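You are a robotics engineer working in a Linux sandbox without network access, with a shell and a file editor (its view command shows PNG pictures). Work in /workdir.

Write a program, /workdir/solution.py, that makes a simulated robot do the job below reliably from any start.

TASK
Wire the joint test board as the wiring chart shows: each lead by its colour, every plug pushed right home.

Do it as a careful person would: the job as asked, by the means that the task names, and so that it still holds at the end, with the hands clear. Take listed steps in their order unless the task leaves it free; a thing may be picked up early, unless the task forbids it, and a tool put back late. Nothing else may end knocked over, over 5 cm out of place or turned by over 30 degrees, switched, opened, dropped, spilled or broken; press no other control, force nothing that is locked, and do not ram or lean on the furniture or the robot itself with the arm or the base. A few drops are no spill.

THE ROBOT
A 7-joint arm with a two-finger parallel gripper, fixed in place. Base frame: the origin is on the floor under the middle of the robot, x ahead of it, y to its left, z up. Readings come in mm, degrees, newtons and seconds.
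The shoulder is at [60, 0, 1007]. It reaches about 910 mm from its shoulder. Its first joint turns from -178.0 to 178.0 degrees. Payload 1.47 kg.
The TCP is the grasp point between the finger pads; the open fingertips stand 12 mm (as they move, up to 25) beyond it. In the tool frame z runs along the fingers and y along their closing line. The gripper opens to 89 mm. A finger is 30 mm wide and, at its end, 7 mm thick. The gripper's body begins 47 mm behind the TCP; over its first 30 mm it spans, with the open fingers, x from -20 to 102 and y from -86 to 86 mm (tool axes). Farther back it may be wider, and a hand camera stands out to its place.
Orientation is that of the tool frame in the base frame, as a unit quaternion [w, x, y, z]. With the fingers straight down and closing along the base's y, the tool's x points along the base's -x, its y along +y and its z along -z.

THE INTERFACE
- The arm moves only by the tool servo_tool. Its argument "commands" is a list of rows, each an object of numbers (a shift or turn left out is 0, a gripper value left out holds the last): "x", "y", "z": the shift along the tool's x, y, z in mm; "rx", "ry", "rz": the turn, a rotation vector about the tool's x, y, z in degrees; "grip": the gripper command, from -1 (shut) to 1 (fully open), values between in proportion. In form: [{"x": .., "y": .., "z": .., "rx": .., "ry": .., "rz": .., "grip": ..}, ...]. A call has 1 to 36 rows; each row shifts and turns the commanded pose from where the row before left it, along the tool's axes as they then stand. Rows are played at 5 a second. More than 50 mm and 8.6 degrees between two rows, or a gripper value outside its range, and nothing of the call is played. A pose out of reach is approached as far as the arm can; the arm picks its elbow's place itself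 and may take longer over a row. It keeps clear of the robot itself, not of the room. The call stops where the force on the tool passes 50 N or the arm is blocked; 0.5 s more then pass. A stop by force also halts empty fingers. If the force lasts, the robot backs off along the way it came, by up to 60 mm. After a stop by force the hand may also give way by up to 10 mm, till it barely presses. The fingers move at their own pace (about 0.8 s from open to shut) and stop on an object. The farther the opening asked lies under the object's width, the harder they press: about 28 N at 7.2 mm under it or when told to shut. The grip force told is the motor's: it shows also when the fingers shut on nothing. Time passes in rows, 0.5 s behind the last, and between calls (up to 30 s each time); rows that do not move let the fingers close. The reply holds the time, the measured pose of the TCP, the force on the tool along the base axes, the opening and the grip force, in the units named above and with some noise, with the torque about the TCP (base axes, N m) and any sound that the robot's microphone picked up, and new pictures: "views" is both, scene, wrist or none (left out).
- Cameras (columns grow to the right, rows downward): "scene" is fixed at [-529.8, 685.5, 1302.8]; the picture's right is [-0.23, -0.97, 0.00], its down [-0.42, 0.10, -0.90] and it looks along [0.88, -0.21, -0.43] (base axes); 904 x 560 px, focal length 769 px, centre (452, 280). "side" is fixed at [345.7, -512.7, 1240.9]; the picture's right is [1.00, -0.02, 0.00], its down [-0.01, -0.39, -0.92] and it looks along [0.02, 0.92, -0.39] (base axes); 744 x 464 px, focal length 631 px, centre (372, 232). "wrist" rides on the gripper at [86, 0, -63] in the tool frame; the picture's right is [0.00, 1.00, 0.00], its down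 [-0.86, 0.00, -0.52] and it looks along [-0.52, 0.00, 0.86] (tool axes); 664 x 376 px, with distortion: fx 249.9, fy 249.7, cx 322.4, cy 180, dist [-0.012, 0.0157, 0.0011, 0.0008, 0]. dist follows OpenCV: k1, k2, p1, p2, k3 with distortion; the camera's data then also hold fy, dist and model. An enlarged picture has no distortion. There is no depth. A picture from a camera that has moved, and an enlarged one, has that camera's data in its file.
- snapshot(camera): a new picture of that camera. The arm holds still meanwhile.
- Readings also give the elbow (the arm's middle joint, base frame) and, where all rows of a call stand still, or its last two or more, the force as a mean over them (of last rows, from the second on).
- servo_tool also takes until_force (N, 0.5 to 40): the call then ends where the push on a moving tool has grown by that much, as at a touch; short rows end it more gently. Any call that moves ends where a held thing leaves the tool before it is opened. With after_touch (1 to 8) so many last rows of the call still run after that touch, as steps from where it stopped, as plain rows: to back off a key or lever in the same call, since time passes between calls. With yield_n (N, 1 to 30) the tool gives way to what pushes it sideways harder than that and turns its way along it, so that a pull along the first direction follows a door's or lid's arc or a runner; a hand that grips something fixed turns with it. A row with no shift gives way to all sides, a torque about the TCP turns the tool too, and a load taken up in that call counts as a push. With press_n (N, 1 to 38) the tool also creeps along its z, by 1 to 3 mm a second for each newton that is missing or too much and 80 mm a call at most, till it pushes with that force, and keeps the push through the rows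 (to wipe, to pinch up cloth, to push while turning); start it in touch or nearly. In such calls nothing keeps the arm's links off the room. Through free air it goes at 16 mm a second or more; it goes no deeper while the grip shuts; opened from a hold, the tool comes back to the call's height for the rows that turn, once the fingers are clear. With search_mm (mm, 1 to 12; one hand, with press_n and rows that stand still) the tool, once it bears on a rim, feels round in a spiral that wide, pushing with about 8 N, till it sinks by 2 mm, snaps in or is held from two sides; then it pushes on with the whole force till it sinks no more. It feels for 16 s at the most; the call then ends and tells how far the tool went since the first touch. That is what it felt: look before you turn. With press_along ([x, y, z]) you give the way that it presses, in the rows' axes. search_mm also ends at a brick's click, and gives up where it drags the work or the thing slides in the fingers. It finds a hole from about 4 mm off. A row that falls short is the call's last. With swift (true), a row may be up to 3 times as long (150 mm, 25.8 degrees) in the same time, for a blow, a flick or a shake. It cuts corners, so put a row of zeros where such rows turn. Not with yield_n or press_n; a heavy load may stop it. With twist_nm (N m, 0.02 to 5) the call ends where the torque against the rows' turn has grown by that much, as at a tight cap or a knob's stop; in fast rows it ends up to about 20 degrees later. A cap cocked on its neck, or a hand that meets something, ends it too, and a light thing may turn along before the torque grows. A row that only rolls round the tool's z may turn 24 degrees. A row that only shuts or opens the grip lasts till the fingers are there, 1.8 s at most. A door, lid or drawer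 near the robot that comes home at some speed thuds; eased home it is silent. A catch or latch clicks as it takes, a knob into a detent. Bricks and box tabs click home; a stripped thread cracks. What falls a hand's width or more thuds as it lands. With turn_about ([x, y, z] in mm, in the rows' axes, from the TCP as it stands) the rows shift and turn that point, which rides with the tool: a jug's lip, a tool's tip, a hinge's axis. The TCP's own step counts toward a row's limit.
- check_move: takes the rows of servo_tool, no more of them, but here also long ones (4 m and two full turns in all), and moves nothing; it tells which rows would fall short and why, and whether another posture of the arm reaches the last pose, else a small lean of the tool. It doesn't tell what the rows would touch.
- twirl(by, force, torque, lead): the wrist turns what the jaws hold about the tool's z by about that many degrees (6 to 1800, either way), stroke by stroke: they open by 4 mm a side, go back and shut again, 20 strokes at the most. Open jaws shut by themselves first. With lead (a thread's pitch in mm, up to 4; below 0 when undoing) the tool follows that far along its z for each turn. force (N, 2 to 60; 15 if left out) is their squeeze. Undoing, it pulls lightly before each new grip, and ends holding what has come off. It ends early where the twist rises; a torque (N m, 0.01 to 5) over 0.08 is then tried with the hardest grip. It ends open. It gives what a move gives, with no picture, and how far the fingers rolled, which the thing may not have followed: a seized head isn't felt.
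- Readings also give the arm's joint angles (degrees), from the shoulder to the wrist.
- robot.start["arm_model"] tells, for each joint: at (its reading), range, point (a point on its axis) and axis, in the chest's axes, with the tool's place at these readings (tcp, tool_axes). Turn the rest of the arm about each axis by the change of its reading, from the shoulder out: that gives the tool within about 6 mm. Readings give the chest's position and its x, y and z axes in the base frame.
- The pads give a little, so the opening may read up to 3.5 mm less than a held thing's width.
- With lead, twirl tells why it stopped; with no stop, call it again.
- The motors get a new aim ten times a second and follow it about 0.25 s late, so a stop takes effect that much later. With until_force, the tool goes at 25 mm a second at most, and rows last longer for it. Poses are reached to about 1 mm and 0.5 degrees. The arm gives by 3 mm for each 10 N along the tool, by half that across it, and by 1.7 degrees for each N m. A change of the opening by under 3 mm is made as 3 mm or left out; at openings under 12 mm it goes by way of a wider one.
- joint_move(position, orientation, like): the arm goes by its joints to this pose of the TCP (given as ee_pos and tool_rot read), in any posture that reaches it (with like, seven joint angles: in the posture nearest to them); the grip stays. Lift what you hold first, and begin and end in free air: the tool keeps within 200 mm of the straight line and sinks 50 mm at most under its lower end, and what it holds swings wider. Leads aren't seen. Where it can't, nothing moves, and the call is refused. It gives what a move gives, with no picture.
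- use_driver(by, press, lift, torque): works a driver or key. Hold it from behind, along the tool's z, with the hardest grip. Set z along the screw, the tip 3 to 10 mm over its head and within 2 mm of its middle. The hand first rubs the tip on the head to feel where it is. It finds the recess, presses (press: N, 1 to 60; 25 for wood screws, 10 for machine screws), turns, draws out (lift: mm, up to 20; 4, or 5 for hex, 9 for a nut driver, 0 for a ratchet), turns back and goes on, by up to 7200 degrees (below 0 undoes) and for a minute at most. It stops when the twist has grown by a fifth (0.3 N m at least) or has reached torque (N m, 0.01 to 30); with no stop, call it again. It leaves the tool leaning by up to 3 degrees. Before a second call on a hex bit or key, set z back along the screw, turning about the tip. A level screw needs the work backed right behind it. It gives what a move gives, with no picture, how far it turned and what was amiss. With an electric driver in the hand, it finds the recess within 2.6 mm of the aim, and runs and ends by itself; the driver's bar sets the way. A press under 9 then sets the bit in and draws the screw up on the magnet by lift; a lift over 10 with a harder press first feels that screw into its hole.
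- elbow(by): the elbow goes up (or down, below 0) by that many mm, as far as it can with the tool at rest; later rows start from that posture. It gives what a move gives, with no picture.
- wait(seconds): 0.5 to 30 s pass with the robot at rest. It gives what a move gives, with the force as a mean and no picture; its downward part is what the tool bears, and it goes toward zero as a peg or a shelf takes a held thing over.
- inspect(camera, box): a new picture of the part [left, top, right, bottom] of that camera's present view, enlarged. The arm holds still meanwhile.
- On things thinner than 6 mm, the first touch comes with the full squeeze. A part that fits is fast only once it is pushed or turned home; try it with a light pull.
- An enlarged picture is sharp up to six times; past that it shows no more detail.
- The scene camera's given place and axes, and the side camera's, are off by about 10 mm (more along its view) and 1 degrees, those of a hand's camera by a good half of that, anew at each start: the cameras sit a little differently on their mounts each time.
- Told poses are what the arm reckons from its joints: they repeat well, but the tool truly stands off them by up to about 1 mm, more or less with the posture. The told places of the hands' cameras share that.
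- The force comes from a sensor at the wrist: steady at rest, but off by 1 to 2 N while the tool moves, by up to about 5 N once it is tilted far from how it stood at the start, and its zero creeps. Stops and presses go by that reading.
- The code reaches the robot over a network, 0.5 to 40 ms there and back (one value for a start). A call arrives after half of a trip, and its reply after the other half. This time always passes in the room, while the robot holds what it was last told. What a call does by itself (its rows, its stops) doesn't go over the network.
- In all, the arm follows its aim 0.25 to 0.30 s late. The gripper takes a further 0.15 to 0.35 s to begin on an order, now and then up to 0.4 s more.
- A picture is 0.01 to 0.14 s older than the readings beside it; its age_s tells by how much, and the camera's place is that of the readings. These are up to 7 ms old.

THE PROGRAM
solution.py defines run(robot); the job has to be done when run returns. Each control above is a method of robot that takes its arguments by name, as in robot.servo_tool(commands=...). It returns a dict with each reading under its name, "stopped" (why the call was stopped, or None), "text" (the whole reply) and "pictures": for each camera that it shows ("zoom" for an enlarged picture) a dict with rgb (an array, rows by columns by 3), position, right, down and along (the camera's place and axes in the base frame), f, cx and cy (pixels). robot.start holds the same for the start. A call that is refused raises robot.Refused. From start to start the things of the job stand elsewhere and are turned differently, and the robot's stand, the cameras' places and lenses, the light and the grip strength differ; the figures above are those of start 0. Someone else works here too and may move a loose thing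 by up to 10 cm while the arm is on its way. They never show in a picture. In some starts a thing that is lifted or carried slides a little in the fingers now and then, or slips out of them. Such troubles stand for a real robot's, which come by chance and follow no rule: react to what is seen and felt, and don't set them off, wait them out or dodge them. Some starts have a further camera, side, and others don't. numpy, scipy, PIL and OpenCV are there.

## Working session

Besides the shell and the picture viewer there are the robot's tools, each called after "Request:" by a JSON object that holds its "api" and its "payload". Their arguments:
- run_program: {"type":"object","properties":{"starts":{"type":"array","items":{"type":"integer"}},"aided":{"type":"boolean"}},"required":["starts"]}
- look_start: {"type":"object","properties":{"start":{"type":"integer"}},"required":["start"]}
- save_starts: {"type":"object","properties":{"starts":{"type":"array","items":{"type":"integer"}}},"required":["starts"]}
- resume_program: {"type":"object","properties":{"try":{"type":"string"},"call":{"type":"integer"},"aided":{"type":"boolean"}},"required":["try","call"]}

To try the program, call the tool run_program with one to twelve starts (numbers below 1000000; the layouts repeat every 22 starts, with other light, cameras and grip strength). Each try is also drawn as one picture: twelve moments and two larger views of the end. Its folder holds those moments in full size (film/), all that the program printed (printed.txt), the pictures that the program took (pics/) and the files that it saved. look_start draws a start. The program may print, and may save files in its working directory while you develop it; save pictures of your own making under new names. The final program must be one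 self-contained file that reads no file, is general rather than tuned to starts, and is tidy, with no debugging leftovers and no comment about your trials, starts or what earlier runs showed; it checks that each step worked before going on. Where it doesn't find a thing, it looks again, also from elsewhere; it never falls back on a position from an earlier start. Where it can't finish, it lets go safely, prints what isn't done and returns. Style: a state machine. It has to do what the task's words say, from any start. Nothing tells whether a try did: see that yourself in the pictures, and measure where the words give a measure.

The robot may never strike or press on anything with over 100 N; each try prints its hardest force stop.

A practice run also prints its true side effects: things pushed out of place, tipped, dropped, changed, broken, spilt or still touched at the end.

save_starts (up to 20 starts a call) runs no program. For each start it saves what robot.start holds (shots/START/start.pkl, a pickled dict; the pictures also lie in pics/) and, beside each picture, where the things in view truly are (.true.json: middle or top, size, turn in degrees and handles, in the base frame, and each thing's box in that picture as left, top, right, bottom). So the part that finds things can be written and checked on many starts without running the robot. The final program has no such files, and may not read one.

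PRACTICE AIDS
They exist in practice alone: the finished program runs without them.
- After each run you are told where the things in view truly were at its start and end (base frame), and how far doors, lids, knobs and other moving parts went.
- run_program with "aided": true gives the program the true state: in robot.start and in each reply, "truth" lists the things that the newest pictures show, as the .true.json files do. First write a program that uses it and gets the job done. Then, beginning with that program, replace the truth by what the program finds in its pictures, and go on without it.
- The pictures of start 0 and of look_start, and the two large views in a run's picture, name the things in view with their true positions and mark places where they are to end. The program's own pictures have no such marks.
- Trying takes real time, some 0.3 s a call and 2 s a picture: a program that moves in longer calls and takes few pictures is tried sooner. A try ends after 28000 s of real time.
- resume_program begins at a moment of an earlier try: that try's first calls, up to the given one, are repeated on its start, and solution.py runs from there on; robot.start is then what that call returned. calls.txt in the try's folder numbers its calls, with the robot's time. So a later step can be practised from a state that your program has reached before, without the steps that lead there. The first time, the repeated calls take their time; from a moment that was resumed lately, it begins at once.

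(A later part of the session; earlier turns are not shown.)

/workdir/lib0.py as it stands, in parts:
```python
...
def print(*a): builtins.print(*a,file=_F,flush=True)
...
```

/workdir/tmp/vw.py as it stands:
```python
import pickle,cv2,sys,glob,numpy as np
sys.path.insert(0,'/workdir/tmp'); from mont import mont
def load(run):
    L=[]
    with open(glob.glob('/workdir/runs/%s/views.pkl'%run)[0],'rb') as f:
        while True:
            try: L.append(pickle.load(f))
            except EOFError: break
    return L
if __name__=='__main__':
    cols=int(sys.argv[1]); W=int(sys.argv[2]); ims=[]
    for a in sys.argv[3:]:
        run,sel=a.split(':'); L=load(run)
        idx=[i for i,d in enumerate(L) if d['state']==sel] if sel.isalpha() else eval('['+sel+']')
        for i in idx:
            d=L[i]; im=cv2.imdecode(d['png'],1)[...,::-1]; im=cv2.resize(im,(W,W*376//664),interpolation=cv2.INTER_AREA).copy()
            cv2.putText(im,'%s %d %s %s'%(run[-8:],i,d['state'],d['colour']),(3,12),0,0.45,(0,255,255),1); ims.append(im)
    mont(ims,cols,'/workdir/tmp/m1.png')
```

```bash
cd /workdir && cat src/b_table.py src/c_plugs.py
```

```text
class Table:
    """A map round the board: how high things stand, where the mat lies and where the top is bare."""

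    CELL = 2
    XS, YS = np.arange(-500, 800, CELL), np.arange(-550, 450, CELL)

    def __init__(self, board):
        self.board = board
        self.top = board.place[2]
        self.cells = grid(self.XS, self.YS, [0])[:, :, 0]
        self.mat, self.bare = np.zeros((2,) + self.cells.shape[:2], bool)
        self.blocks = np.zeros(self.mat.shape)
        for block in BLOCKS:
            self.blocks[self.index([block.x0 - 2, block.y0 - 2])[0]:self.index([block.x1 + 4, block.y1])[0],
                        self.index([block.x0, block.y0 - 2])[1]:self.index([block.x1, block.y1 + 4])[1]] = block.top
        self.ground = self.heights = self.blocks

    def index(self, local):
        cells = np.rint((np.asarray(local)[..., :2] - [self.XS[0], self.YS[0]]) / self.CELL).astype(int)
        return np.clip(cells[..., 0], 0, len(self.XS) - 1), np.clip(cells[..., 1], 0, len(self.YS) - 1)

    def at(self, layer, points):
        return layer[self.index(self.board.inner(points))]

    def update(self, view):
        points = self.board.outer(self.cells + MAT_HEIGHT / 2 * UP)
        seen = view.sample(cv2.erode(view.clear, np.ones((9, 9))), points) > 0.99
        colour = view.sample(cv2.GaussianBlur(view.rgb, (0, 0), 1.5), points) + 1
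        light = colour.sum(2) / TABLE_COLOUR.sum()
        cool = (colour[..., 2] - colour[..., 0]) / (colour[..., 2] + colour[..., 0])
        green = colour[..., 1] / (colour[..., 2] + colour[..., 0])
        mat = (light > 0.36) & (light < 0.75) & (cool > 0.06) & (cool < 0.22) & (green > 0.5)
        bare = (light > 0.8) & (np.abs(cool + 0.03) < 0.04)
        self.bare[seen] = (mat | bare)[seen]
        mat = cv2.morphologyEx(np.where(seen, mat, self.mat).astype(np.uint8), cv2.MORPH_CLOSE, np.ones((19, 19)))
        self.mat = cv2.morphologyEx(mat, cv2.MORPH_OPEN, np.ones((25, 25))) > 0
        self.ground = np.maximum(self.blocks, self.mat * MAT_HEIGHT)

    def mat_middle(self):
        labels, count = ndimage.label(self.mat)
        if count:
            return self.board.outer(self.cells[labels == np.bincount(labels[self.mat]).argmax()].mean(0))
        return None

    def set_plugs(self, plugs):
        """Renews the heights, with these plugs and the first bit of their cables as obstacles."""
        self.heights = self.ground.copy()
        for plug in plugs:
            points = plug.outer(np.r_[filling((0, BODY_LENGTH, -9, 9, -8, 8), 1.3), filling((0, RELIEF_END + 3, -6, 6, -6, 6), 1.3)])
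            np.maximum.at(self.heights, self.index(self.board.inner(points)), points[:, 2] - self.top)

    def height_over(self, points):
        return points[..., 2] - self.top - self.at(self.heights, points)

    def clearance(self, tool):
        return self.height_over(tool.outer(HAND)).min()

    def resting_place(self, socket, shunned):
        """A bare spot, a loose cable's length from the socket, for the lead's other plug."""
        room = ndimage.distance_transform_edt(self.bare & (self.blocks == 0)) * self.CELL
        offset = (self.cells - SOCKETS[socket])[..., :2]
        distance = np.linalg.norm(offset, axis=-1)
        bearing = np.degrees(np.arctan2(offset[..., 1], offset[..., 0]))
        cost = 2 * np.maximum(40 - room, 0) + 0.6 * np.abs(distance - 165) + 0.2 * np.abs(wrap(bearing + 35))
        for spot in shunned:
            cost += np.maximum(60 - np.linalg.norm(self.cells - self.board.inner(spot), axis=-1), 0)
        cost[(room == 0) | (self.cells[..., 1] > 60) | (distance > 220)] += 1000
        return self.board.outer(self.cells[np.unravel_index(cost.argmin(), cost.shape)])


# --------------------------------------------------------------------------------- the plugs

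PLUG_HUES = {"red": (-25, 13), "yellow": (36, 64), "blue": (205, 245)}
Fit = namedtuple("Fit", "score pose scores")  # scores: for each view, the share of the outline that meets an edge


def sideways(plug):
    """The same plug, with its frame rolled by a quarter turn."""
    return plug._replace(width=plug.height, height=plug.width, pin_width=plug.pin_height, pin_height=plug.pin_width)


class PlugView:
    """A view, with a measure for each pixel of how much it looks like one kind of plug."""

    def __init__(self, view, plug, board, held=False):
        self.view, self.plug, self.held = view, plug, held
        rgb = cv2.GaussianBlur(view.rgb, (0, 0), 0.8) + 1
        hue, saturation, value = cv2.split(cv2.cvtColor(rgb, cv2.COLOR_RGB2HSV))
        if plug.colour in PLUG_HUES:
            low, high = PLUG_HUES[plug.colour]
            like = ramp(np.abs(wrap(hue - (low + high) / 2)) - (high - low) / 2, 3, -3) * ramp(saturation, 0.36, 0.52)
            layers = np.sqrt(rgb)
        else:  # grey is bluer than the table, shadows included, and less blue than the mat
            tint = cv2.GaussianBlur(np.log(rgb[..., 2] / rgb[..., 0]), (0, 0), 0.8).clip(-0.1, 0.25)
            like = ramp(value, 145, 125) * ramp(value, 20, 35) * ramp(saturation, 0.4, 0.3)
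            if not held:
                like *= ramp(tint, -0.025, 0.02) * ramp(tint, 0.16, 0.12)
                like[view.cover([board.outer(corners(BLOCKS[0][:4] + (0, BLOCKS[0].top)))])] *= 0.6
            layers = np.dstack([np.sqrt(rgb.sum(2)), (4 if held else 12) * tint])
        for block in BLOCKS:
            if block.colour == plug.colour and not held:  # before a module of its colour, a plug is the brighter
                top, whole = (view.cover([board.outer(corners(block[:4] + (bottom, block.top)))])
                              for bottom in (block.top, BLOCKS[0].top))
                if top.any():
                    like[whole] *= ramp(value[whole] / np.median(value[top]), 1.0, 1.15)
        self.like = like
        self.layers = np.dstack([like, layers])

        radius, circle = 2.6, turn(X, np.arange(0, 360, 30)) @ Y
        half = np.array([BODY_LENGTH, plug.width, plug.height]) / 2 - radius
        body = MIDDLE + corners((-1, 1) * 3)[:, None] * half + radius * unit(filling((-1, 1) * 3, 1))
        rim = RELIEF_END * X + 2.8 * circle
        self.solids = (body.reshape(-1, 3), np.r_[BODY_LENGTH * X + 4.4 * circle, rim], rim,
                       np.r_[RELIEF_END * X + 2.4 * circle, (RELIEF_END + 15) * X + 4 * circle],
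                       corners((-1, 0, -0.5, 0.5, -0.5, 0.5)) * (plug.pin - 1.7, plug.pin_width, plug.pin_height))

    def thickness(self, place):
        """High where the likeness forms a blob of a plug's size."""
        like, scale = self.like * self.view.clear, self.view.scale(place)
        return cv2.GaussianBlur(like, (0, 0), 4 * scale) - cv2.GaussianBlur(like, (0, 0), 12 * scale)

    def rough_match(self, middles, axes):
        """For each middle and each axis, how well a plug there fills the likeness."""
        inside = [(along, side, 0) for along in range(-10, 11, 5) for side in (-4.5, 0, 4.5)]
        inside += [(along, 0, 0) for along in range(16, 32, 3)]
        outside = [(along, side, 0) for along in (-10, 0, 10) for side in (-12.5, 12.5)]
        outside += [(along, side, 4) for along in (22, 30) for side in (-7, 7)] + [(-13, -4, -10), (-13, 4, -10)]
        ray = unit(middles[0] - self.view.pose.place)
        across = unit(np.cross(axes, ray))
        frames = np.stack([axes, across, np.cross(ray, across)], 1)
        within, without = (self.view.sample(self.like, middles[:, None, None] + np.array(pattern) @ frames).mean(-1)
                           for pattern in (inside, outside))
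        return within - without

    def overlap(self, one, other):
        apart = np.subtract(*self.view.project([one.outer(MIDDLE), other.outer(MIDDLE)]))
        return np.linalg.norm(apart) < 13 * self.view.scale(one.place)

    def outline(self, pose):
        """Points of the plug's outline and their outward normals, in the plug's frame."""
        camera = pose.inner(self.view.pose.place)
        hulls = []
        for solid in self.solids:
            pixels = self.view.project(pose.outer(solid)).astype(np.float32)
            ring = solid[cv2.convexHull(pixels, returnPoints=False)[:, 0]]
            ring = np.r_[ring, ring[:1]]
            hulls.append((ring, unit(np.cross(ring[1:] - camera, ring[:-1] - camera))))
        body, relief, rim, cable, pin = hulls
        shown = [(body, [relief, cable]), (relief, [cable] if camera[0] > 50 else [cable, body])]
        shown += [(pin, [body])] * self.plug.keyed + [(rim, [cable])] * self.held
        parts = []
        for (ring, normals), covers in shown:
            run = np.r_[0, np.linalg.norm(np.diff(ring, axis=0), axis=1).cumsum()]
            stations = np.arange(0.4, run[-1], 0.8)
            points = np.transpose([np.interp(stations, run, values) for values in ring.T])
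            free = np.all([((points - camera) @ cover.T).max(1) > 0 for _, cover in covers], 0)
            if self.held:  # the pads mirror the plug's flanks
                free &= (np.abs(points[:, 1]) < self.plug.width / 2 - 0.6) | (points[:, 0] > BODY_LENGTH - 4)
            parts.append(np.c_[points, normals[np.searchsorted(run, stations) - 1]][free])
        return np.hsplit(np.concatenate(parts), 2)

    def edges(self, pose, points, normals, reach):
        """For each outline point: how far off its edge is, how clear that edge is, and whether it is in sight."""
        steps = np.linspace(-reach, reach, 21)
        gap = max(1.2 / self.view.scale(pose.place), reach / 8)
        offsets = np.add.outer([-gap, gap, -gap - 0.7, gap + 0.7], steps)
        near, far, inner, outer = self.view.sample(
            self.layers, pose.outer(points[:, None] + offsets[:, None, :, None] * normals[:, None]))
        change = np.linalg.norm((far - near)[..., 1:], axis=-1)
        fitting = (0.15 + 0.85 * inner[..., 0]) * (1 - 0.55 * outer[..., 0])
        if self.held:
            fitting = np.where(points[:, :1] > BODY_LENGTH - 0.1, 1, 1 - 0.7 * outer[..., 0] * (points[:, :1] < 4))
        strength = change / (change + 1.2) * np.where(points[:, :1] < -0.5, 0.8, fitting)
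        weights = strength ** 4 * np.exp(-2 * (steps / reach) ** 2)
        total = weights.sum(1) + 1e-12
        in_sight = self.view.sample(self.view.clear, pose.outer(points)[None])[0] + self.held > 0.9
        return weights @ steps / total, (weights * strength).sum(1) / total, in_sight


def fit_plug(views, guess, slack=(5, 5, 5, 30, 20, 20), reach=4):
    """Draws the plug's outline onto its edges in the views.

    slack tells how far the guess may be off, along and about the plug's axes.
    """
    pose, centred = guess, Pose(np.eye(3), MIDDLE)
    shifts = np.zeros((len(views), 3))  # each view may be off by a little of its own
    prior = 1 / np.r_[slack, [0.6] * shifts.size] ** 2
    for reach in np.geomspace(reach, 0.9, 14):
        rows, misses, weights, scores = [], [], [], []
        for view, shift, slot in zip(views, shifts, np.eye(len(views)) * (len(views) > 1)):
            shown = pose.shifted(pose.axes @ shift)
            points, normals = view.outline(shown)
            miss, strength, in_sight = view.edges(shown, points, normals, reach)
            rows.append(np.c_[normals, np.radians(np.cross(points - MIDDLE, normals)), np.kron(slot, normals)])
            misses.append(miss)
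            weights.append(in_sight * ramp(strength, 0.05, 0.5) / (4 * miss ** 2 + 0.44 * reach ** 2))
            met = ramp(strength, 0.05, 0.45) * ramp(np.abs(miss), 0.7, 0.2)
            scores.append(met @ in_sight / max(in_sight.sum(), 0.7 * len(met)))
        rows, misses, weights = map(np.concatenate, (rows, misses, weights))
        moved = (guess @ centred).inverse() @ pose @ centred
        so_far = np.r_[moved.place, Rotation.from_matrix(moved.axes).as_rotvec(degrees=True), shifts.ravel()]
        step = np.linalg.solve(rows.T * weights @ rows + np.diag(prior), rows.T * weights @ misses - prior * so_far)
        pose = pose @ centred @ small_pose(step[:6]) @ centred.inverse()
        shifts += step[6:].reshape(-1, 3)
    return Fit(np.mean(scores), pose, scores)


def best_fit(fits):
    return max(fits, key=lambda fit: fit.score)


def fit_any_roll(views, guess):
    return best_fit(fit_plug(views, guess.turned(X, roll)) for roll in range(0, 180 if views[0].plug.keyed else 90, 30))


def fit_held(view, guess):
    """Fits a plug between the fingers, where it may have slid and turned about their closing line."""
    across = unit(np.cross(guess.axes[:, 1], guess.outer(MIDDLE) - view.view.pose.place))
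    fits = [fit_plug([view], guess.turned(Y, angle, MIDDLE).shifted(shift * across), (1.5, 2, 1.5, 1, 8, 1), 2.5)
            for angle in (0, -8, 8, -18, 18) for shift in (0, -2.5, 2.5, -6, 6)]
    return max(fits, key=lambda fit: fit.score - fit.pose.angle_to(guess) / 200)


def find_plugs(views, table, place, span):
    """Fits of the plugs that the views show within span mm round the place, the clearest first."""
    plug = views[0].plug

    def afloat(middles, axes):
        """How unlikely it is that a plug lies there, by its height over what would bear it."""
        along = np.array([-plug.pin, 2, BODY_LENGTH - 2]) - MIDDLE[0]
        points = middles[..., None, :] + along[:, None] * axes[..., None, :]
        depths = np.hypot(axes[..., :1], axes[..., 1:2]) * [plug.pin_height, plug.height, plug.height] / 2
        lowest = (points[..., 2] - depths - table.top - table.at(table.ground, points)).min(-1)
        return 0.3 * ramp(lowest, -3, -12) + 0.15 * ramp(lowest, 3, 25)

    steps = np.arange(-span / 2, span / 2, 3)
    space = grid(place[0] + steps, place[1] + steps, table.top + np.arange(5, 100, 3))
    blobs = np.min([view.view.sample(view.thickness(place), space) for view in views], 0)
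    blobs *= space[..., 2] > table.top + table.at(table.ground, space[:, :, :1]) + 2
    peaks = (blobs == ndimage.maximum_filter(blobs, 5)) & (blobs > 0.22)
    frames = np.array([attitude(azimuth, lean) for lean in range(-15, 90, 15)
                       for azimuth in np.arange(0, 360, 12 / math.cos(math.radians(lean)))])
    axes = frames[:, :, 0]
    guesses = []
    for peak in space[peaks][np.argsort(-blobs[peaks])[:14]]:
        middles = peak + filling((-4, 4) * 3, 4)
        match = np.mean([view.rough_match(middles, axes) for view in views], 0) - afloat(middles[:, None], axes)
        for _ in range(3):
            middle, frame = np.unravel_index(match.argmax(), match.shape)
            guesses.append((match.max(), Pose(frames[frame], middles[middle] - frames[frame] @ MIDDLE)))
            match[:, axes @ axes[frame] > 0.85] = 0
    guesses.sort(key=lambda guess: -guess[0])
    fits = [fit_plug(views, guess, reach=5) for match, guess in guesses[:14] if match > 0.4]
    fits = [fit._replace(score=fit.score - afloat(fit.pose.outer(MIDDLE), fit.pose.axes[:, 0])) for fit in fits]
    found = []
    for fit in sorted(fits, key=lambda fit: -fit.score):
        if fit.score > 0.45 and not any(view.overlap(fit.pose, other.pose) for view in views for other in found):
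            found.append(fit_any_roll(views, fit.pose))
    return [fit for fit in found if fit.score > 0.56]
```

```bash
cd /workdir && cat src/d_job.py src/dev_log.py
```

```text
# ----------------------------------------------------------------------------------- the job

def grasp_of(lean, depth):
    """The tool in a plug's frame. The fingers lean by that much and end just behind its front face."""
    c, s = math.cos(math.radians(lean)), math.sin(math.radians(lean))
    return Pose(turn(Y, -lean), [3 + FINGER_HALF_WIDTH * c + FINGER_TIP * s, 0,
                                 BODY_HEIGHT / 2 - 0.7 + depth - FINGER_TIP * c - FINGER_HALF_WIDTH * s])


class Job:
    """The state machine: each state is a method that returns the next one."""

    def __init__(self, robot):
        self.robot = robot
        self.arm = Arm(robot)
        self.board = self.table = None
        self.seated = {}  # socket: its plug's pose in the board's frame
        self.tries = Counter()
        self.colour = self.socket = None  # the lead at work, and the socket it goes to next
        self.expected = None  # where its loose plug should lie
        self.shunned = []  # resting places that have been tried for it
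        self.views = self.plug = self.grasp = None  # the plug found, and the tool's pose on it
        self.held = None  # the plug's pose in the tool's frame
        self.target = None  # the plug's pose when it is home

    def run(self):
        state = self.survey
        while state:
            state = state()

    # Helpers

    @property
    def anchor(self):
        """The socket that already holds the lead's other plug, if any."""
        return next((name for name in WIRING[self.colour] if name in self.seated), None)

    def holding(self):
        return abs(self.arm.width - PLUGS[self.colour].width) < 3

    def mark_obstacles(self, loose=(), but=None):
        self.table.set_plugs([self.board @ plug for name, plug in self.seated.items() if name != but] + list(loose))

    def viewpoint(self, target, axes, height, back=0, side=0):
        """The tool's pose that puts the camera that far over, behind and beside the target."""
        across = axes[:, 1]
        camera = target + height * UP + side * across - back * np.cross(UP, across)
        return Pose(axes, camera - axes @ self.arm.mount.place)

    def viewpoints(self, target, height, sides):
        """Poses side by side from which the camera looks down on the target."""
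        bearing = self.arm.kinematics.bearing(target)
        for tilt, swing in itertools.product((28, 40, 15, 52), (0, 25, -25, 55, -55)):
            axes = attitude(bearing + swing, tilt)
            back = height * math.tan(math.radians(tilt - 20))
            poses = [self.viewpoint(target, axes, height, back, side) for side in sides]
            if self.arm.reaches(*poses):
                return poses
        return []

    def reachable(self, pose):
        """That pose, drawn toward the shoulder as far as it must be."""
        inward = -heading(self.arm.kinematics.bearing(pose.place))
        shifted = (pose.shifted(inward * distance) for distance in range(0, 200, 20))
        return next((p for p in shifted if self.arm.reaches(p)), pose)

    def rise(self, height):
        pose = self.arm.pose
        if pose.place[2] < self.table.top + height:
            place = np.r_[pose.place[:2], self.table.top + height]
            self.arm.move(self.reachable(Pose(attitude(pose.azimuth, 25), place)))

    def let_go(self):
        self.arm.grip(OPENING)
        self.held = None
        self.arm.move(self.arm.pose.backed(45).shifted(8 * UP), step=15)
        self.rise(220)

    def plan_grasp(self, plug):
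        """The best free and reachable grasp on a plug as (cost, the plug's pose, the tool's), or None."""
        options = []
        for face, roll in itertools.product(range(0, 360, 180 if PLUGS[self.colour].keyed else 90),
                                            (0, -10, 10, -20, 20, -30, 30)):
            frame = plug @ Pose(turn(X, face + roll), np.zeros(3))
            if frame.axes[2, 2] > 0.3:
                continue
            for lean, depth in itertools.product((24, 21, 27, 18, 15, 12, 8, 0), (3, 1.5, 0, -1.5, -3)):
                cost = 0.25 * abs(roll) + 20 * abs(frame.axes[2, 1]) + abs(lean - 24) + 3 - depth + 4 * max(-depth, 0)
                options.append((cost, frame, lean, depth))
        out_of_reach = set()
        for cost, frame, lean, depth in sorted(options, key=lambda option: option[0]):
            tool = frame @ grasp_of(lean, depth)
            if (id(frame), lean) in out_of_reach or self.table.clearance(tool) < 0:
                continue
            if self.arm.reaches(tool, tool.backed(50)):
                return cost, frame, tool
            out_of_reach.add((id(frame), lean))
        return None

    def plan_insertion(self, swings=None):
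        """The plug's pose in its socket that leaves the hand most room, or None."""
        if swings is None:
            swings = (0,) if PLUGS[self.colour].keyed else range(-75, 76, 15)
        options = []
        for swing in swings:
            target = self.board @ Pose(attitude(90 + swing, 90), SOCKETS[self.socket])
            tool = target @ self.held.inverse()
            heights = self.table.height_over(tool.outer(HAND))
            room = heights[HAND[:, 2] < 0].min()
            if heights[HAND[:, 2] >= 0].min() > 0 and room > -4:
                options.append((0.1 * abs(swing) - min(room, 15), target, tool))
        for _, target, tool in sorted(options, key=lambda option: option[0]):
            if self.arm.reaches(tool, tool.shifted(60 * UP)):
                return target
        return None

    # States

    def survey(self):
        """Finds the board and measures it, and with it the wrist camera's mounting."""
        self.tries["survey"] += 1
        if self.tries["survey"] > 6:
            return self.finish
        arm, shoulder = self.arm, self.arm.kinematics.shoulder
        guesses = [spot_board(View(self.robot.snapshot(camera="scene")["pictures"]["scene"]), shoulder)]
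        places = [guess.place for guess in guesses if guess]
        places += [shoulder + 560 * heading(bearing) - 257 * UP for bearing in (60, 10, 110, -40, -90)]
        for place in places:
            poses = self.viewpoints(place, 400, [0])
            if poses and arm.jump(poses[0]):
                arm.grip(0)
                views = [arm.look()]
                board = spot_board(views[0], shoulder)
                if board:
                    break
        else:
            return self.survey
        middle = board.outer([0, 0, 45])
        bearing = arm.kinematics.bearing(middle)
        for swing, tilt, back, side in ((-35, 15, -20, -60), (-10, 50, 150, -50), (15, 40, 90, 110), (40, 22, 10, 40)):
            pose = self.reachable(self.viewpoint(middle, attitude(bearing + swing, tilt), 260, back, side))
            if arm.move(pose):
                views.append(arm.look(middle, 400))
        arm.mount_error = small_pose(np.zeros(6))
        board = spot_board(views[-1], shoulder) or board
        for reach in (13, 5, 2):
            sightings = [(view, find_plates(view, board, SOCKETS, reach)) for view in views[1:]]
            if sum(len(plates) for _, plates in sightings) < 6:
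                return self.survey
            board, error, misfit = fit_board(board, sightings)
        if misfit > 0.6:
            return self.survey
        arm.mount_error, self.board, self.table = error, board, Table(board)
        if arm.gain is None:
            arm.gain = views[0].gain
        views[0].pose = views[0].told @ error
        self.table.update(views[0])
        return self.map_table

    def map_table(self):
        """Looks beside the board for the mat that the leads lie on."""
        mat = self.table.mat_middle()
        places = [] if mat is None else [mat]
        for place in places + [self.board.outer(local) for local in ((330, 0, 0), (-330, 0, 0))]:
            poses = self.viewpoints(place, 400, [0])
            if poses and self.arm.move(poses[0]):
                self.table.update(self.arm.look())
                if self.table.mat_middle() is not None:
                    break
        return self.choose

    def choose(self):
        for colour, sockets in WIRING.items():
            free = [name for name in sockets if name not in self.seated]
            if free and self.tries[colour] < 10:
                if colour != self.colour:
                    self.expected, self.shunned = None, []
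                self.colour, self.socket = colour, free[0]
                self.tries[colour] += 1
                return self.find
        return self.check

    def find(self):
        """Looks for a loose plug of the lead, first where it should be and then farther afield."""
        places = [] if self.expected is None else [(self.expected, 280)]
        if self.anchor:
            socket = np.array(SOCKETS[self.anchor]) * (1, 1, 0)
            places += [(self.board.outer(socket + shift), 560) for shift in ((50, -90, 0), (0, 70, 0))]
        else:
            mat = self.table.mat_middle()
            places += [] if mat is None else [(mat, 520)]
            places += [(self.board.outer(local), 560) for local in ((200, -130, 0), (0, -80, 0), (450, -80, 0), (200, 80, 0))]
        for place, span in places:
            self.views = []
            for pose in self.viewpoints(place, 300, (-110, 110)):
                if self.arm.move(pose) if self.views else self.arm.jump(pose):
                    self.views.append(self.arm.look(place, span))
                    self.table.update(self.views[-1])
            self.mark_obstacles()
            plugs = self.find_plugs(place, span) if len(self.views) == 2 else []
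            plans = []
            for plug in plugs:
                self.mark_obstacles([other for other in plugs if other is not plug])
                plan = self.plan_grasp(plug)
                if plan:
                    plans.append((plan[0] + self.board.inner(plug.place)[0] / 25,) + plan[1:])
            if plans:
                _, self.plug, self.grasp = min(plans, key=lambda plan: plan[0])
                self.expected = self.plug.place
                return self.pick
            if plugs:
                break
        return self.unplug if self.anchor else self.choose

    def pick(self):
        """Comes close, makes sure that the plug is still there and takes it."""
        arm = self.arm
        hover = self.grasp.backed(50)
        over = self.reachable(Pose(hover.axes, np.r_[hover.place[:2], max(hover.place[2], self.table.top + 180)]))
        plan = None
        if arm.move(over, hover, opening=OPENING):
            plug = self.confirm_plug(arm.look(self.plug.outer([13, 0, 0]), 130))
            self.mark_obstacles()
            plan = plug and self.plan_grasp(plug)
        if plan:
            _, self.plug, self.grasp = plan
            arm.move(self.grasp.backed(18), step=25)
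            arm.move(self.grasp, step=5, until_force=10)
            if arm.is_at(self.grasp):
                arm.grip(0)
                if abs(arm.width - PLUGS[self.colour].width) < 1.2:
                    self.held = arm.pose.inverse() @ self.plug
                    self.held.place[1] = 0
                    return self.carry
        self.let_go()
        return self.choose

    def carry(self):
        """Brings the plug over its socket. The first plug of a lead lays the other one down on the way."""
        arm, top = self.arm, self.table.top
        self.mark_obstacles()
        self.target = self.plan_insertion()
        if self.target is None:
            return self.put_down
        tool, start = self.target @ self.held.inverse(), arm.pose
        if self.anchor:
            path = [start.shifted(35 * UP), Pose(attitude(start.azimuth, 20), np.r_[start.place[:2], top + 150])]
            arm.move(*map(self.reachable, path), step=25)
        else:
            spot = self.table.resting_place(self.socket, self.shunned)
            self.shunned.append(spot)
            self.expected = spot
            axes, ahead = attitude(tool.azimuth, 10), heading(tool.azimuth)
            over = Pose(axes, spot - 60 * ahead + 340 * UP)
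            path = [start.shifted(35 * UP), Pose(attitude(start.azimuth, 0), np.r_[start.place[:2], top + 345]), over]
            arm.move(*map(self.reachable, path), step=28)
            if self.holding():
                arm.wait(1.5)
                toward = unit((self.target.place - spot) * (1, 1, 0))
                arm.move(over.shifted(-50 * UP),
                         Pose(attitude(tool.azimuth, 35), spot + 90 * toward - 30 * ahead + 190 * UP), step=16)
        if self.holding():
            self.target_seen = self.board_in_place()
            arm.move(tool.shifted(75 * UP), step=25)
        return self.insert if self.holding() else self.dropped

    def insert(self):
        """Sees how the plug sits in the fingers, sets it upright over the socket and presses it home."""
        arm, pin = self.arm, PLUGS[self.colour].pin
        for attempt in range(3):
            arm.move(self.target.shifted((pin + 14) * UP) @ self.held.inverse(), step=16)
            if not self.holding():
                return self.dropped
            self.held = self.measure_held(arm.look((arm.pose @ self.held).outer([15, 0, 0]), 64))
            if not arm.move(self.target.shifted((pin + 3) * UP) @ self.held.inverse(), step=6):
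                continue
            snapped = arm.press_down(23, search_mm=4)
            if not self.holding():
                return self.dropped
            if snapped:
                self.seated[self.socket] = self.board.inverse() @ self.target
                self.let_go()
                return self.choose
            arm.move(arm.pose.shifted(pin * UP), step=5)
        return self.put_down

    def put_down(self):
        self.let_go()
        return self.choose

    def dropped(self):
        self.expected = np.r_[self.arm.pose.place[:2], self.table.top]
        self.let_go()
        return self.choose

    def unplug(self):
        return self.choose

    def check(self):
        middle = self.board.outer([0, 0, 60])
        for pose in self.viewpoints(middle, 300, (-110, 110)):
            self.arm.move(pose)
            self.arm.look(middle, 380)
        return self.finish

    def finish(self):
        for colour, sockets in WIRING.items():
            for name in sockets:
                if name not in self.seated:
                    print(f"Not done: no {colour} plug is home in {name}.")


def run(robot):
    Job(robot).run()


# ---- DEV logging
import pickle, time, builtins
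_F = open('dbg.txt', 'a')
def log(*a): builtins.print(*a, file=_F, flush=True)
_P = open('views.pkl', 'ab')
np.set_printoptions(precision=1, suppress=True, linewidth=200)
JOB = None
def _extra(r): return [l[:110] for l in r['text'].split('\n') if l.split(':')[0] not in ('time_s','ee_pos','tool_rot','wrist_force','wrist_torque','width','grip_force','joint angles','elbow','chest position','chest axes',"joints allow a turn about the tool's z of",'mean force')]
def _truth(colour=None):
    return [t for t in JOB.arm.reading.get('truth', []) if t['name'].endswith(' plug') and (colour is None or t['name'] == colour + ' plug')]
def _tl(): return [(t['centre'], t.get('yaw'), t.get('tilt')) for t in _truth(JOB.colour)] if JOB.colour else ''
def _wrap_arm(name):
    f = getattr(Arm, name)
    def g(self, *a, **k):
        r = f(self, *a, **k); d = self.reading
        log('   ', name, d['time_s'], r, d['ee_pos'], 'az%.0f' % self.pose.azimuth, 'J', [round(j) for j in d['joint angles']], 'F', d['wrist_force'], 'w', d['width'], _extra(d), _tl())
        return r
    setattr(Arm, name, g)
for _n in ('move', 'jump', 'grip', 'wait', 'press_down'): _wrap_arm(_n)
_look = Arm.look
NPIC = [0]
def look(self, target=None, span=None):
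    v = _look(self, target, span)
    raw = np.clip(np.rint(v.rgb / v.gain), 0, 255).astype(np.uint8)
    pz = lambda p: None if p is None else (p.axes, p.place)
    pickle.dump(dict(n=NPIC[0], state=JOB.state_name, colour=JOB.colour, socket=JOB.socket, png=cv2.imencode('.png', raw)[1], told=pz(v.told), f=v.focal, centre=v.centre, gain=v.gain,
        err=pz(self.mount_error), tool=pz(self.pose), width=self.width, truth=_truth(), target=target, span=span, board=pz(JOB.board), held=pz(JOB.held), plug=pz(JOB.plug),
        seated={k: pz(p) for k, p in JOB.seated.items()}, time=self.reading['time_s']), _P); _P.flush()
    log('    look', NPIC[0], span); NPIC[0] += 1
    return v
Arm.look = look
def _run(self):
    global JOB
    JOB = self
    state = self.survey
    while state:
        self.state_name = state.__name__
        t = time.process_time()
        log('##', state.__name__, self.colour, self.socket, self.arm.reading['time_s'])
        nxt = state()
        log('  cpu %.1f' % (time.process_time() - t))
        if state.__name__ == 'survey' and self.board: log('board', self.board.place, round(azimuth_of(self.board.axes[:, 0]), 2), 'err', self.arm.mount_error.place, Rotation.from_matrix(self.arm.mount_error.axes).as_rotvec(degrees=True))
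        if state.__name__ == 'carry' and self.expected is not None: log('spot', self.board.inner(self.expected), 'swing', self.target and round(wrap((self.board.inverse() @ self.target).azimuth - 90)))
        if state.__name__ in ('find', 'pick') and nxt.__name__ in ('pick', 'carry'):
            h = self.grasp.inverse() @ self.plug
            log('plug', self.board.inner(self.plug.place), 'az %.0f lean %.0f roll %.0f' % (azimuth_of((self.board.inverse() @ self.plug).axes[:, 0]), np.degrees(np.arcsin(self.plug.axes[2, 0])), np.degrees(np.arcsin(self.plug.axes[2, 1]))), 'theta %.0f' % np.degrees(np.arcsin(-h.axes[2, 0])), h.place)
        state = nxt
    builtins.print('t', self.arm.reading['time_s'], dict(self.tries))
Job.run = _run
```

```bash
cd /workdir && ls runs/012_start0 | head; grep -n -A4 "press_down" runs/012_start0/dbg.txt 2>/dev/null | cut -c1-230 | head -30; cat tmp/dv.py; cat tmp/t12.py
```

```text
calls.txt
dbg.txt
film
film.png
pics
printed.txt
solution.py
views.pkl
49:    press_down 50.7 True [107.7, 477.8, 818.7] az71 J [73, 52, 23, 146, 21, -94, -12] F [-1.2, 1.6, -0.2] w 14.0 ['the tool went since the first touch: [-0.8, -2.1, -8.8]', 'heard: snap', 'stopped in row 4: it sank and bears ag
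50-    grip 52.1 None [107.7, 477.8, 818.6] az71 J [73, 52, 23, 146, 21, -94, -12] F [-1.2, 1.0, -0.7] w 32.0 [] [([116.0, 501.0, 807.0], -19.0, 4), ([200.0, 410.0, 768.0], 3.0, 43)]
51-    move 53.4 True [94.0, 437.8, 839.5] az71 J [89, 44, 11, 156, 28, -95, 2] F [-1.2, 1.2, -0.6] w 32.0 [] [([116.0, 501.0, 807.0], -19.0, 4), ([200.0, 410.0, 768.0], 3.0, 43)]
52-    move 55.9 True [93.0, 437.9, 968.9] az71 J [86, 2, 6, 113, 166, -42, -150] F [-0.5, 0.6, -0.4] w 32.0 [] [([116.0, 501.0, 807.0], -19.0, 4), ([200.0, 410.0, 768.0], 3.0, 43)]
53-  cpu 0.1
--
82:    press_down 81.1 True [173.6, 568.2, 831.2] az117 J [96, 32, -35, 127, 121, 70, -147] F [-1.8, 1.7, 0.3] w 14.0 ['the tool went since the first touch: [1.2, -0.6, -8.1]', 'heard: snap', 'stopped in row 4: it sank and bears a
83-    grip 82.3 None [173.6, 568.1, 831.1] az117 J [96, 32, -35, 127, 121, 70, -147] F [-1.5, 0.7, -0.3] w 32.0 [] [([116.0, 501.0, 807.0], -19.0, 3), ([161.0, 591.0, 819.0], 27.0, 4)]
84-    move 83.6 True [192.9, 530.1, 853.1] az117 J [95, 25, -38, 132, 115, 71, -147] F [-1.1, 0.8, -0.2] w 32.0 [] [([116.0, 501.0, 807.0], -19.0, 3), ([161.0, 591.0, 819.0], 27.0, 4)]
85-    move 85.3 True [193.7, 530.4, 969.1] az117 J [113, 5, -44, 118, 31, 44, -67] F [-0.5, 0.3, 0.0] w 32.0 [] [([116.0, 501.0, 807.0], -19.0, 3), ([161.0, 591.0, 819.0], 27.0, 4)]
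86-  cpu 0.1
--
117:    press_down 114.9 True [158.0, 460.2, 818.4] az70 J [62, 52, 23, 150, 11, -96, -15] F [-0.5, 1.7, 0.1] w 16.1 ['the tool went since the first touch: [-0.8, -2.0, -10.0]', 'heard: snap', 'stopped in row 4: it sank and bears 
118-    grip 116.3 None [158.1, 460.3, 818.2] az70 J [60, 53, 24, 150, 10, -96, -16] F [-0.8, 1.4, -0.9] w 32.0 [] [([167.0, 483.0, 805.0], -20.0, 2), ([248.0, 391.0, 769.0], -1.0, 48)]
119-    move 117.6 True [143.6, 419.9, 839.0] az70 J [99, 44, -10, 160, 19, -94, 15] F [-1.0, 1.1, -0.9] w 32.0 [] [([167.0, 483.0, 805.0], -20.0, 2), ([248.0, 391.0, 769.0], -1.0, 48)]
120-    move 120.5 True [143.0, 420.1, 968.7] az70 J [175, -12, -81, 118, 149, -44, -140] F [-0.3, 0.5, 0.3] w 32.0 [] [([167.0, 483.0, 805.0], -20.0, 2), ([248.0, 391.0, 769.0], -1.0, 48)]
121-  cpu 0.1
--
169:    press_down 158.8 True [240.7, 539.0, 831.1] az71 J [111, 55, -43, 138, -1, -71, 36] F [-1.6, 0.4, 1.0] w 16.1 ['the tool went since the first touch: [-0.1, -1.3, -9.8]', 'heard: snap', 'stopped in row 4: it sank and bears 
170-    grip 160.1 None [240.7, 538.9, 830.9] az70 J [111, 55, -43, 138, -1, -72, 36] F [-0.9, 1.1, -0.5] w 32.0 [] [([167.0, 484.0, 805.0], -20.0, 2), ([249.0, 561.0, 817.0], -19.0, 2)]
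171-    move 161.5 True [226.4, 498.9, 853.2] az70 J [115, 50, -45, 148, -2, -75, 35] F [-1.1, 1.2, -0.7] w 32.0 [] [([166.0, 484.0, 805.0], -19.0, 2), ([248.0, 561.0, 817.0], -19.0, 2)]
172-    move 163.3 True [227.2, 499.1, 968.9] az70 J [140, -10, -68, 130, -20, 30, 16] F [-0.3, 0.7, -0.4] w 32.0 [] [([166.0, 484.0, 805.0], -19.0, 2), ([248.0, 561.0, 817.0], -19.0, 2)]
173-  cpu 0.1
--
204:    press_down 195.9 False [305.4, 407.3, 820.7] az57 J [94, 60, -30, 148, 13, -96, 32] F [-0.8, 2.2, 0.1] w 14.0 ['the tool went since the first touch: [2.1, -4.2, -11.8]', 'stopped in row 4: it sank and bears again, or is he
205-    move 197.1 True [304.2, 407.2, 836.0] az57 J [99, 60, -35, 151, 13, -94, 36] F [-1.1, 1.1, -1.0] w 14.0 [] [([319.0, 429.0, 823.0], -33.0, 4), ([477.0, 379.0, 769.0], 32.0, 67)]
206-    move 197.8 True [304.0, 411.7, 846.1] az56 J [102, 52, -38, 154, 9, -86, 33] F [-1.1, 1.1, -1.2] w 14.0 [] [([318.0, 432.0, 832.0], -34.0, 1), ([477.0, 379.0, 769.0], 32.0, 67)]
207-    look 34 64
208-    move 198.8 True [303.6, 412.0, 835.0] az56 J [101, 55, -37, 152, 11, -88, 34] F [-0.8, 1.2, -0.7] w 14.0 [] [([318.0, 433.0, 821.0], -34.0, 0), ([477.0, 380.0, 768.0], 32.0, 70)]
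209:    press_down 204.6 False [304.0, 407.2, 821.3] az56 J [98, 62, -32, 149, 16, -94, 35] F [-0.5, 1.5, 0.4] w 14.0 ['the tool went since the first touch: [0.5, -4.5, -11.3]', 'stopped in row 4: it sank and bears again, or is he
import sys,os,pickle,time; sys.path.insert(0,'/workdir/tmp')
from vw import load,mont
exec(''.join(open('/workdir/src/'+f).read() for f in ('a_base.py','b_table.py','c_plugs.py','d_job.py')),globals())
np.set_printoptions(precision=1,suppress=True,linewidth=200)
def view(d,err=None,gain='log'):
    R,p=d['told']
    pic=dict(rgb=cv2.imdecode(d['png'],1),right=R[:,0],down=R[:,1],along=R[:,2],position=p,f=d['f'],cx=d['centre'][0],cy=d['centre'][1])
    v=View(pic,Pose(*d['err']) if err is None else err,d['gain'] if isinstance(gain,str) else gain)
    v.clear[v.cover([Pose(*d['tool']).outer(corners(b)) for b in finger_boxes(d['width'])])]=0
    return v

def tpose(t,pin):
    R = attitude(t['yaw'] + 90, 90 - t['tilt'])
    return Pose(R, np.array(t['centre']) - R[:, 0] * (18 - pin / 2))
def draw(pv,pose,colour,W=280,span=60,like=False,text=''):
    v=pv.view; c=v.project(pose.outer(MIDDLE+4*X)); s=W/(span*v.scale(pose.place))
    M=np.array([[s,0,W/2-s*c[0]],[0,s,W/2-s*c[1]]])
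    src=np.dstack([pv.like*255]*3) if like else v.rgb*1.3
    im=cv2.warpAffine(np.clip(src,0,255).astype(np.uint8),M,(W,W),flags=cv2.INTER_CUBIC)[...,::-1].copy()
    P,N=pv.outline(pose)
    for p in v.project(pose.outer(P))[::2]:
        q=M@np.r_[p,1]; cv2.circle(im,(int(q[0]*16),int(q[1]*16)),12,(0,255,0),-1,cv2.LINE_AA,4)
    cv2.putText(im,text,(3,12),0,0.42,(0,255,255),1)
    return im
def rollof(p): return np.degrees(np.arctan2(p.axes[2,1],-p.axes[2,2]))
from dv import *
cal=pickle.load(open('cal.pkl','rb')); ims=[]
def th(h): return np.degrees(np.arcsin(-h.axes[2,0]))
for r in sys.argv[1:]:
    L=load(r); b=Pose(*cal[r][0]); e=Pose(*cal[r][1])
    for i,d in enumerate(L):
        if d['state']!='insert' or L[i-1]['state']=='insert': continue
        c=d['colour']; tool=Pose(*d['tool']); v=view(d,e); pv=PlugView(v,PLUGS[c],b,True)
        t=min([t for t in d['truth'] if t['name']==c+' plug'],key=lambda t:np.linalg.norm(t['centre']-tool.place))
        nom=Pose(*L[i-1]['held']) if L[i-1]['held'] else Pose(*d['held']); t0=time.time()
        s,p,_=fit_held(pv,tool@nom); p2=fit_held(pv,(tool@nom).turned(Y,9,MIDDLE).shifted(tool.axes@[3,1,-1])).pose
        h=tool.inverse()@p; ctr=p.outer([18-PLUGS[c].pin/2,0,0])
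        print(r[-2:],i,c,'s %.2f'%s,'err',tool.inner(ctr)-tool.inner(t['centre']),'tilt %.1f true %s'%(np.degrees(np.arccos(p.axes[2,0])),t['tilt']),'theta %.1f'%th(h),'perturbed: %.1f'%p.angle_to(p2),p.inner(p2.outer([-14,0,0]))-[-14,0,0])
        ims.append(draw(pv,p,c,290,span=36,text='%s %d %.2f'%(r[-2:],i,s)))
print(time.time()-t0)
mont(ims[:36],6,'m1.png')
```

```bash
cd /workdir && python3 - <<'E'
import json,glob,numpy as np
for s in (0,2,12,21):
    T={}
    for f in glob.glob(f'shots/{s}/pics/*.true.json'):
        d=json.load(open(f))
        for t in (d if isinstance(d,list) else d.get('things',[])):
            T.setdefault(t['name'],t)
    if s==0:
        for n,t in T.items(): print({k:v for k,v in t.items() if k!='box'})
E
```

```text
{'name': 'red lead', 'centre': [560.0, 231.0, 761.0], 'corners': [[611.0, 254.0, 760.0], [590.0, 283.0, 760.0], [490.0, 197.0, 765.0], [523.0, 162.0, 765.0]], 'top_z': 765.0}
{'name': 'red plug', 'centre': [474.0, 182.0, 765.0], 'size': [14.0, 14.0, 46.0], 'yaw': -46.0, 'tilt': 90, 'foot_top_z': [758.0, 772.0]}
{'name': 'grey lead', 'centre': [430.0, 367.0, 761.0], 'corners': [[484.0, 394.0, 760.0], [459.0, 422.0, 760.0], [359.0, 332.0, 765.0], [393.0, 298.0, 765.0]], 'top_z': 765.0}
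{'name': 'grey plug', 'centre': [343.0, 316.0, 765.0], 'size': [16.0, 14.0, 50.0], 'yaw': -46.0, 'tilt': 90, 'foot_top_z': [758.0, 772.0]}
{'name': 'yellow lead', 'centre': [495.0, 299.0, 761.0], 'corners': [[546.0, 326.0, 760.0], [520.0, 351.0, 760.0], [424.0, 264.0, 765.0], [458.0, 230.0, 765.0]], 'top_z': 765.0}
{'name': 'yellow plug', 'centre': [408.0, 248.0, 765.0], 'size': [14.0, 14.0, 51.0], 'yaw': -46.0, 'tilt': 90, 'foot_top_z': [758.0, 772.0]}
{'name': 'blue lead', 'centre': [625.0, 164.0, 761.0], 'corners': [[679.0, 191.0, 760.0], [655.0, 219.0, 760.0], [555.0, 129.0, 765.0], [588.0, 94.0, 765.0]], 'top_z': 765.0}
{'name': 'blue plug', 'centre': [538.0, 113.0, 765.0], 'size': [14.0, 14.0, 51.0], 'yaw': -46.0, 'tilt': 90, 'foot_top_z': [758.0, 772.0]}
{'name': 'kitting board', 'centre': [505.0, 244.0, 754.0], 'size': [380.0, 230.0, 8.0], 'yaw': -46.0, 'tilt': 0, 'foot_top_z': [750.0, 758.0]}
```

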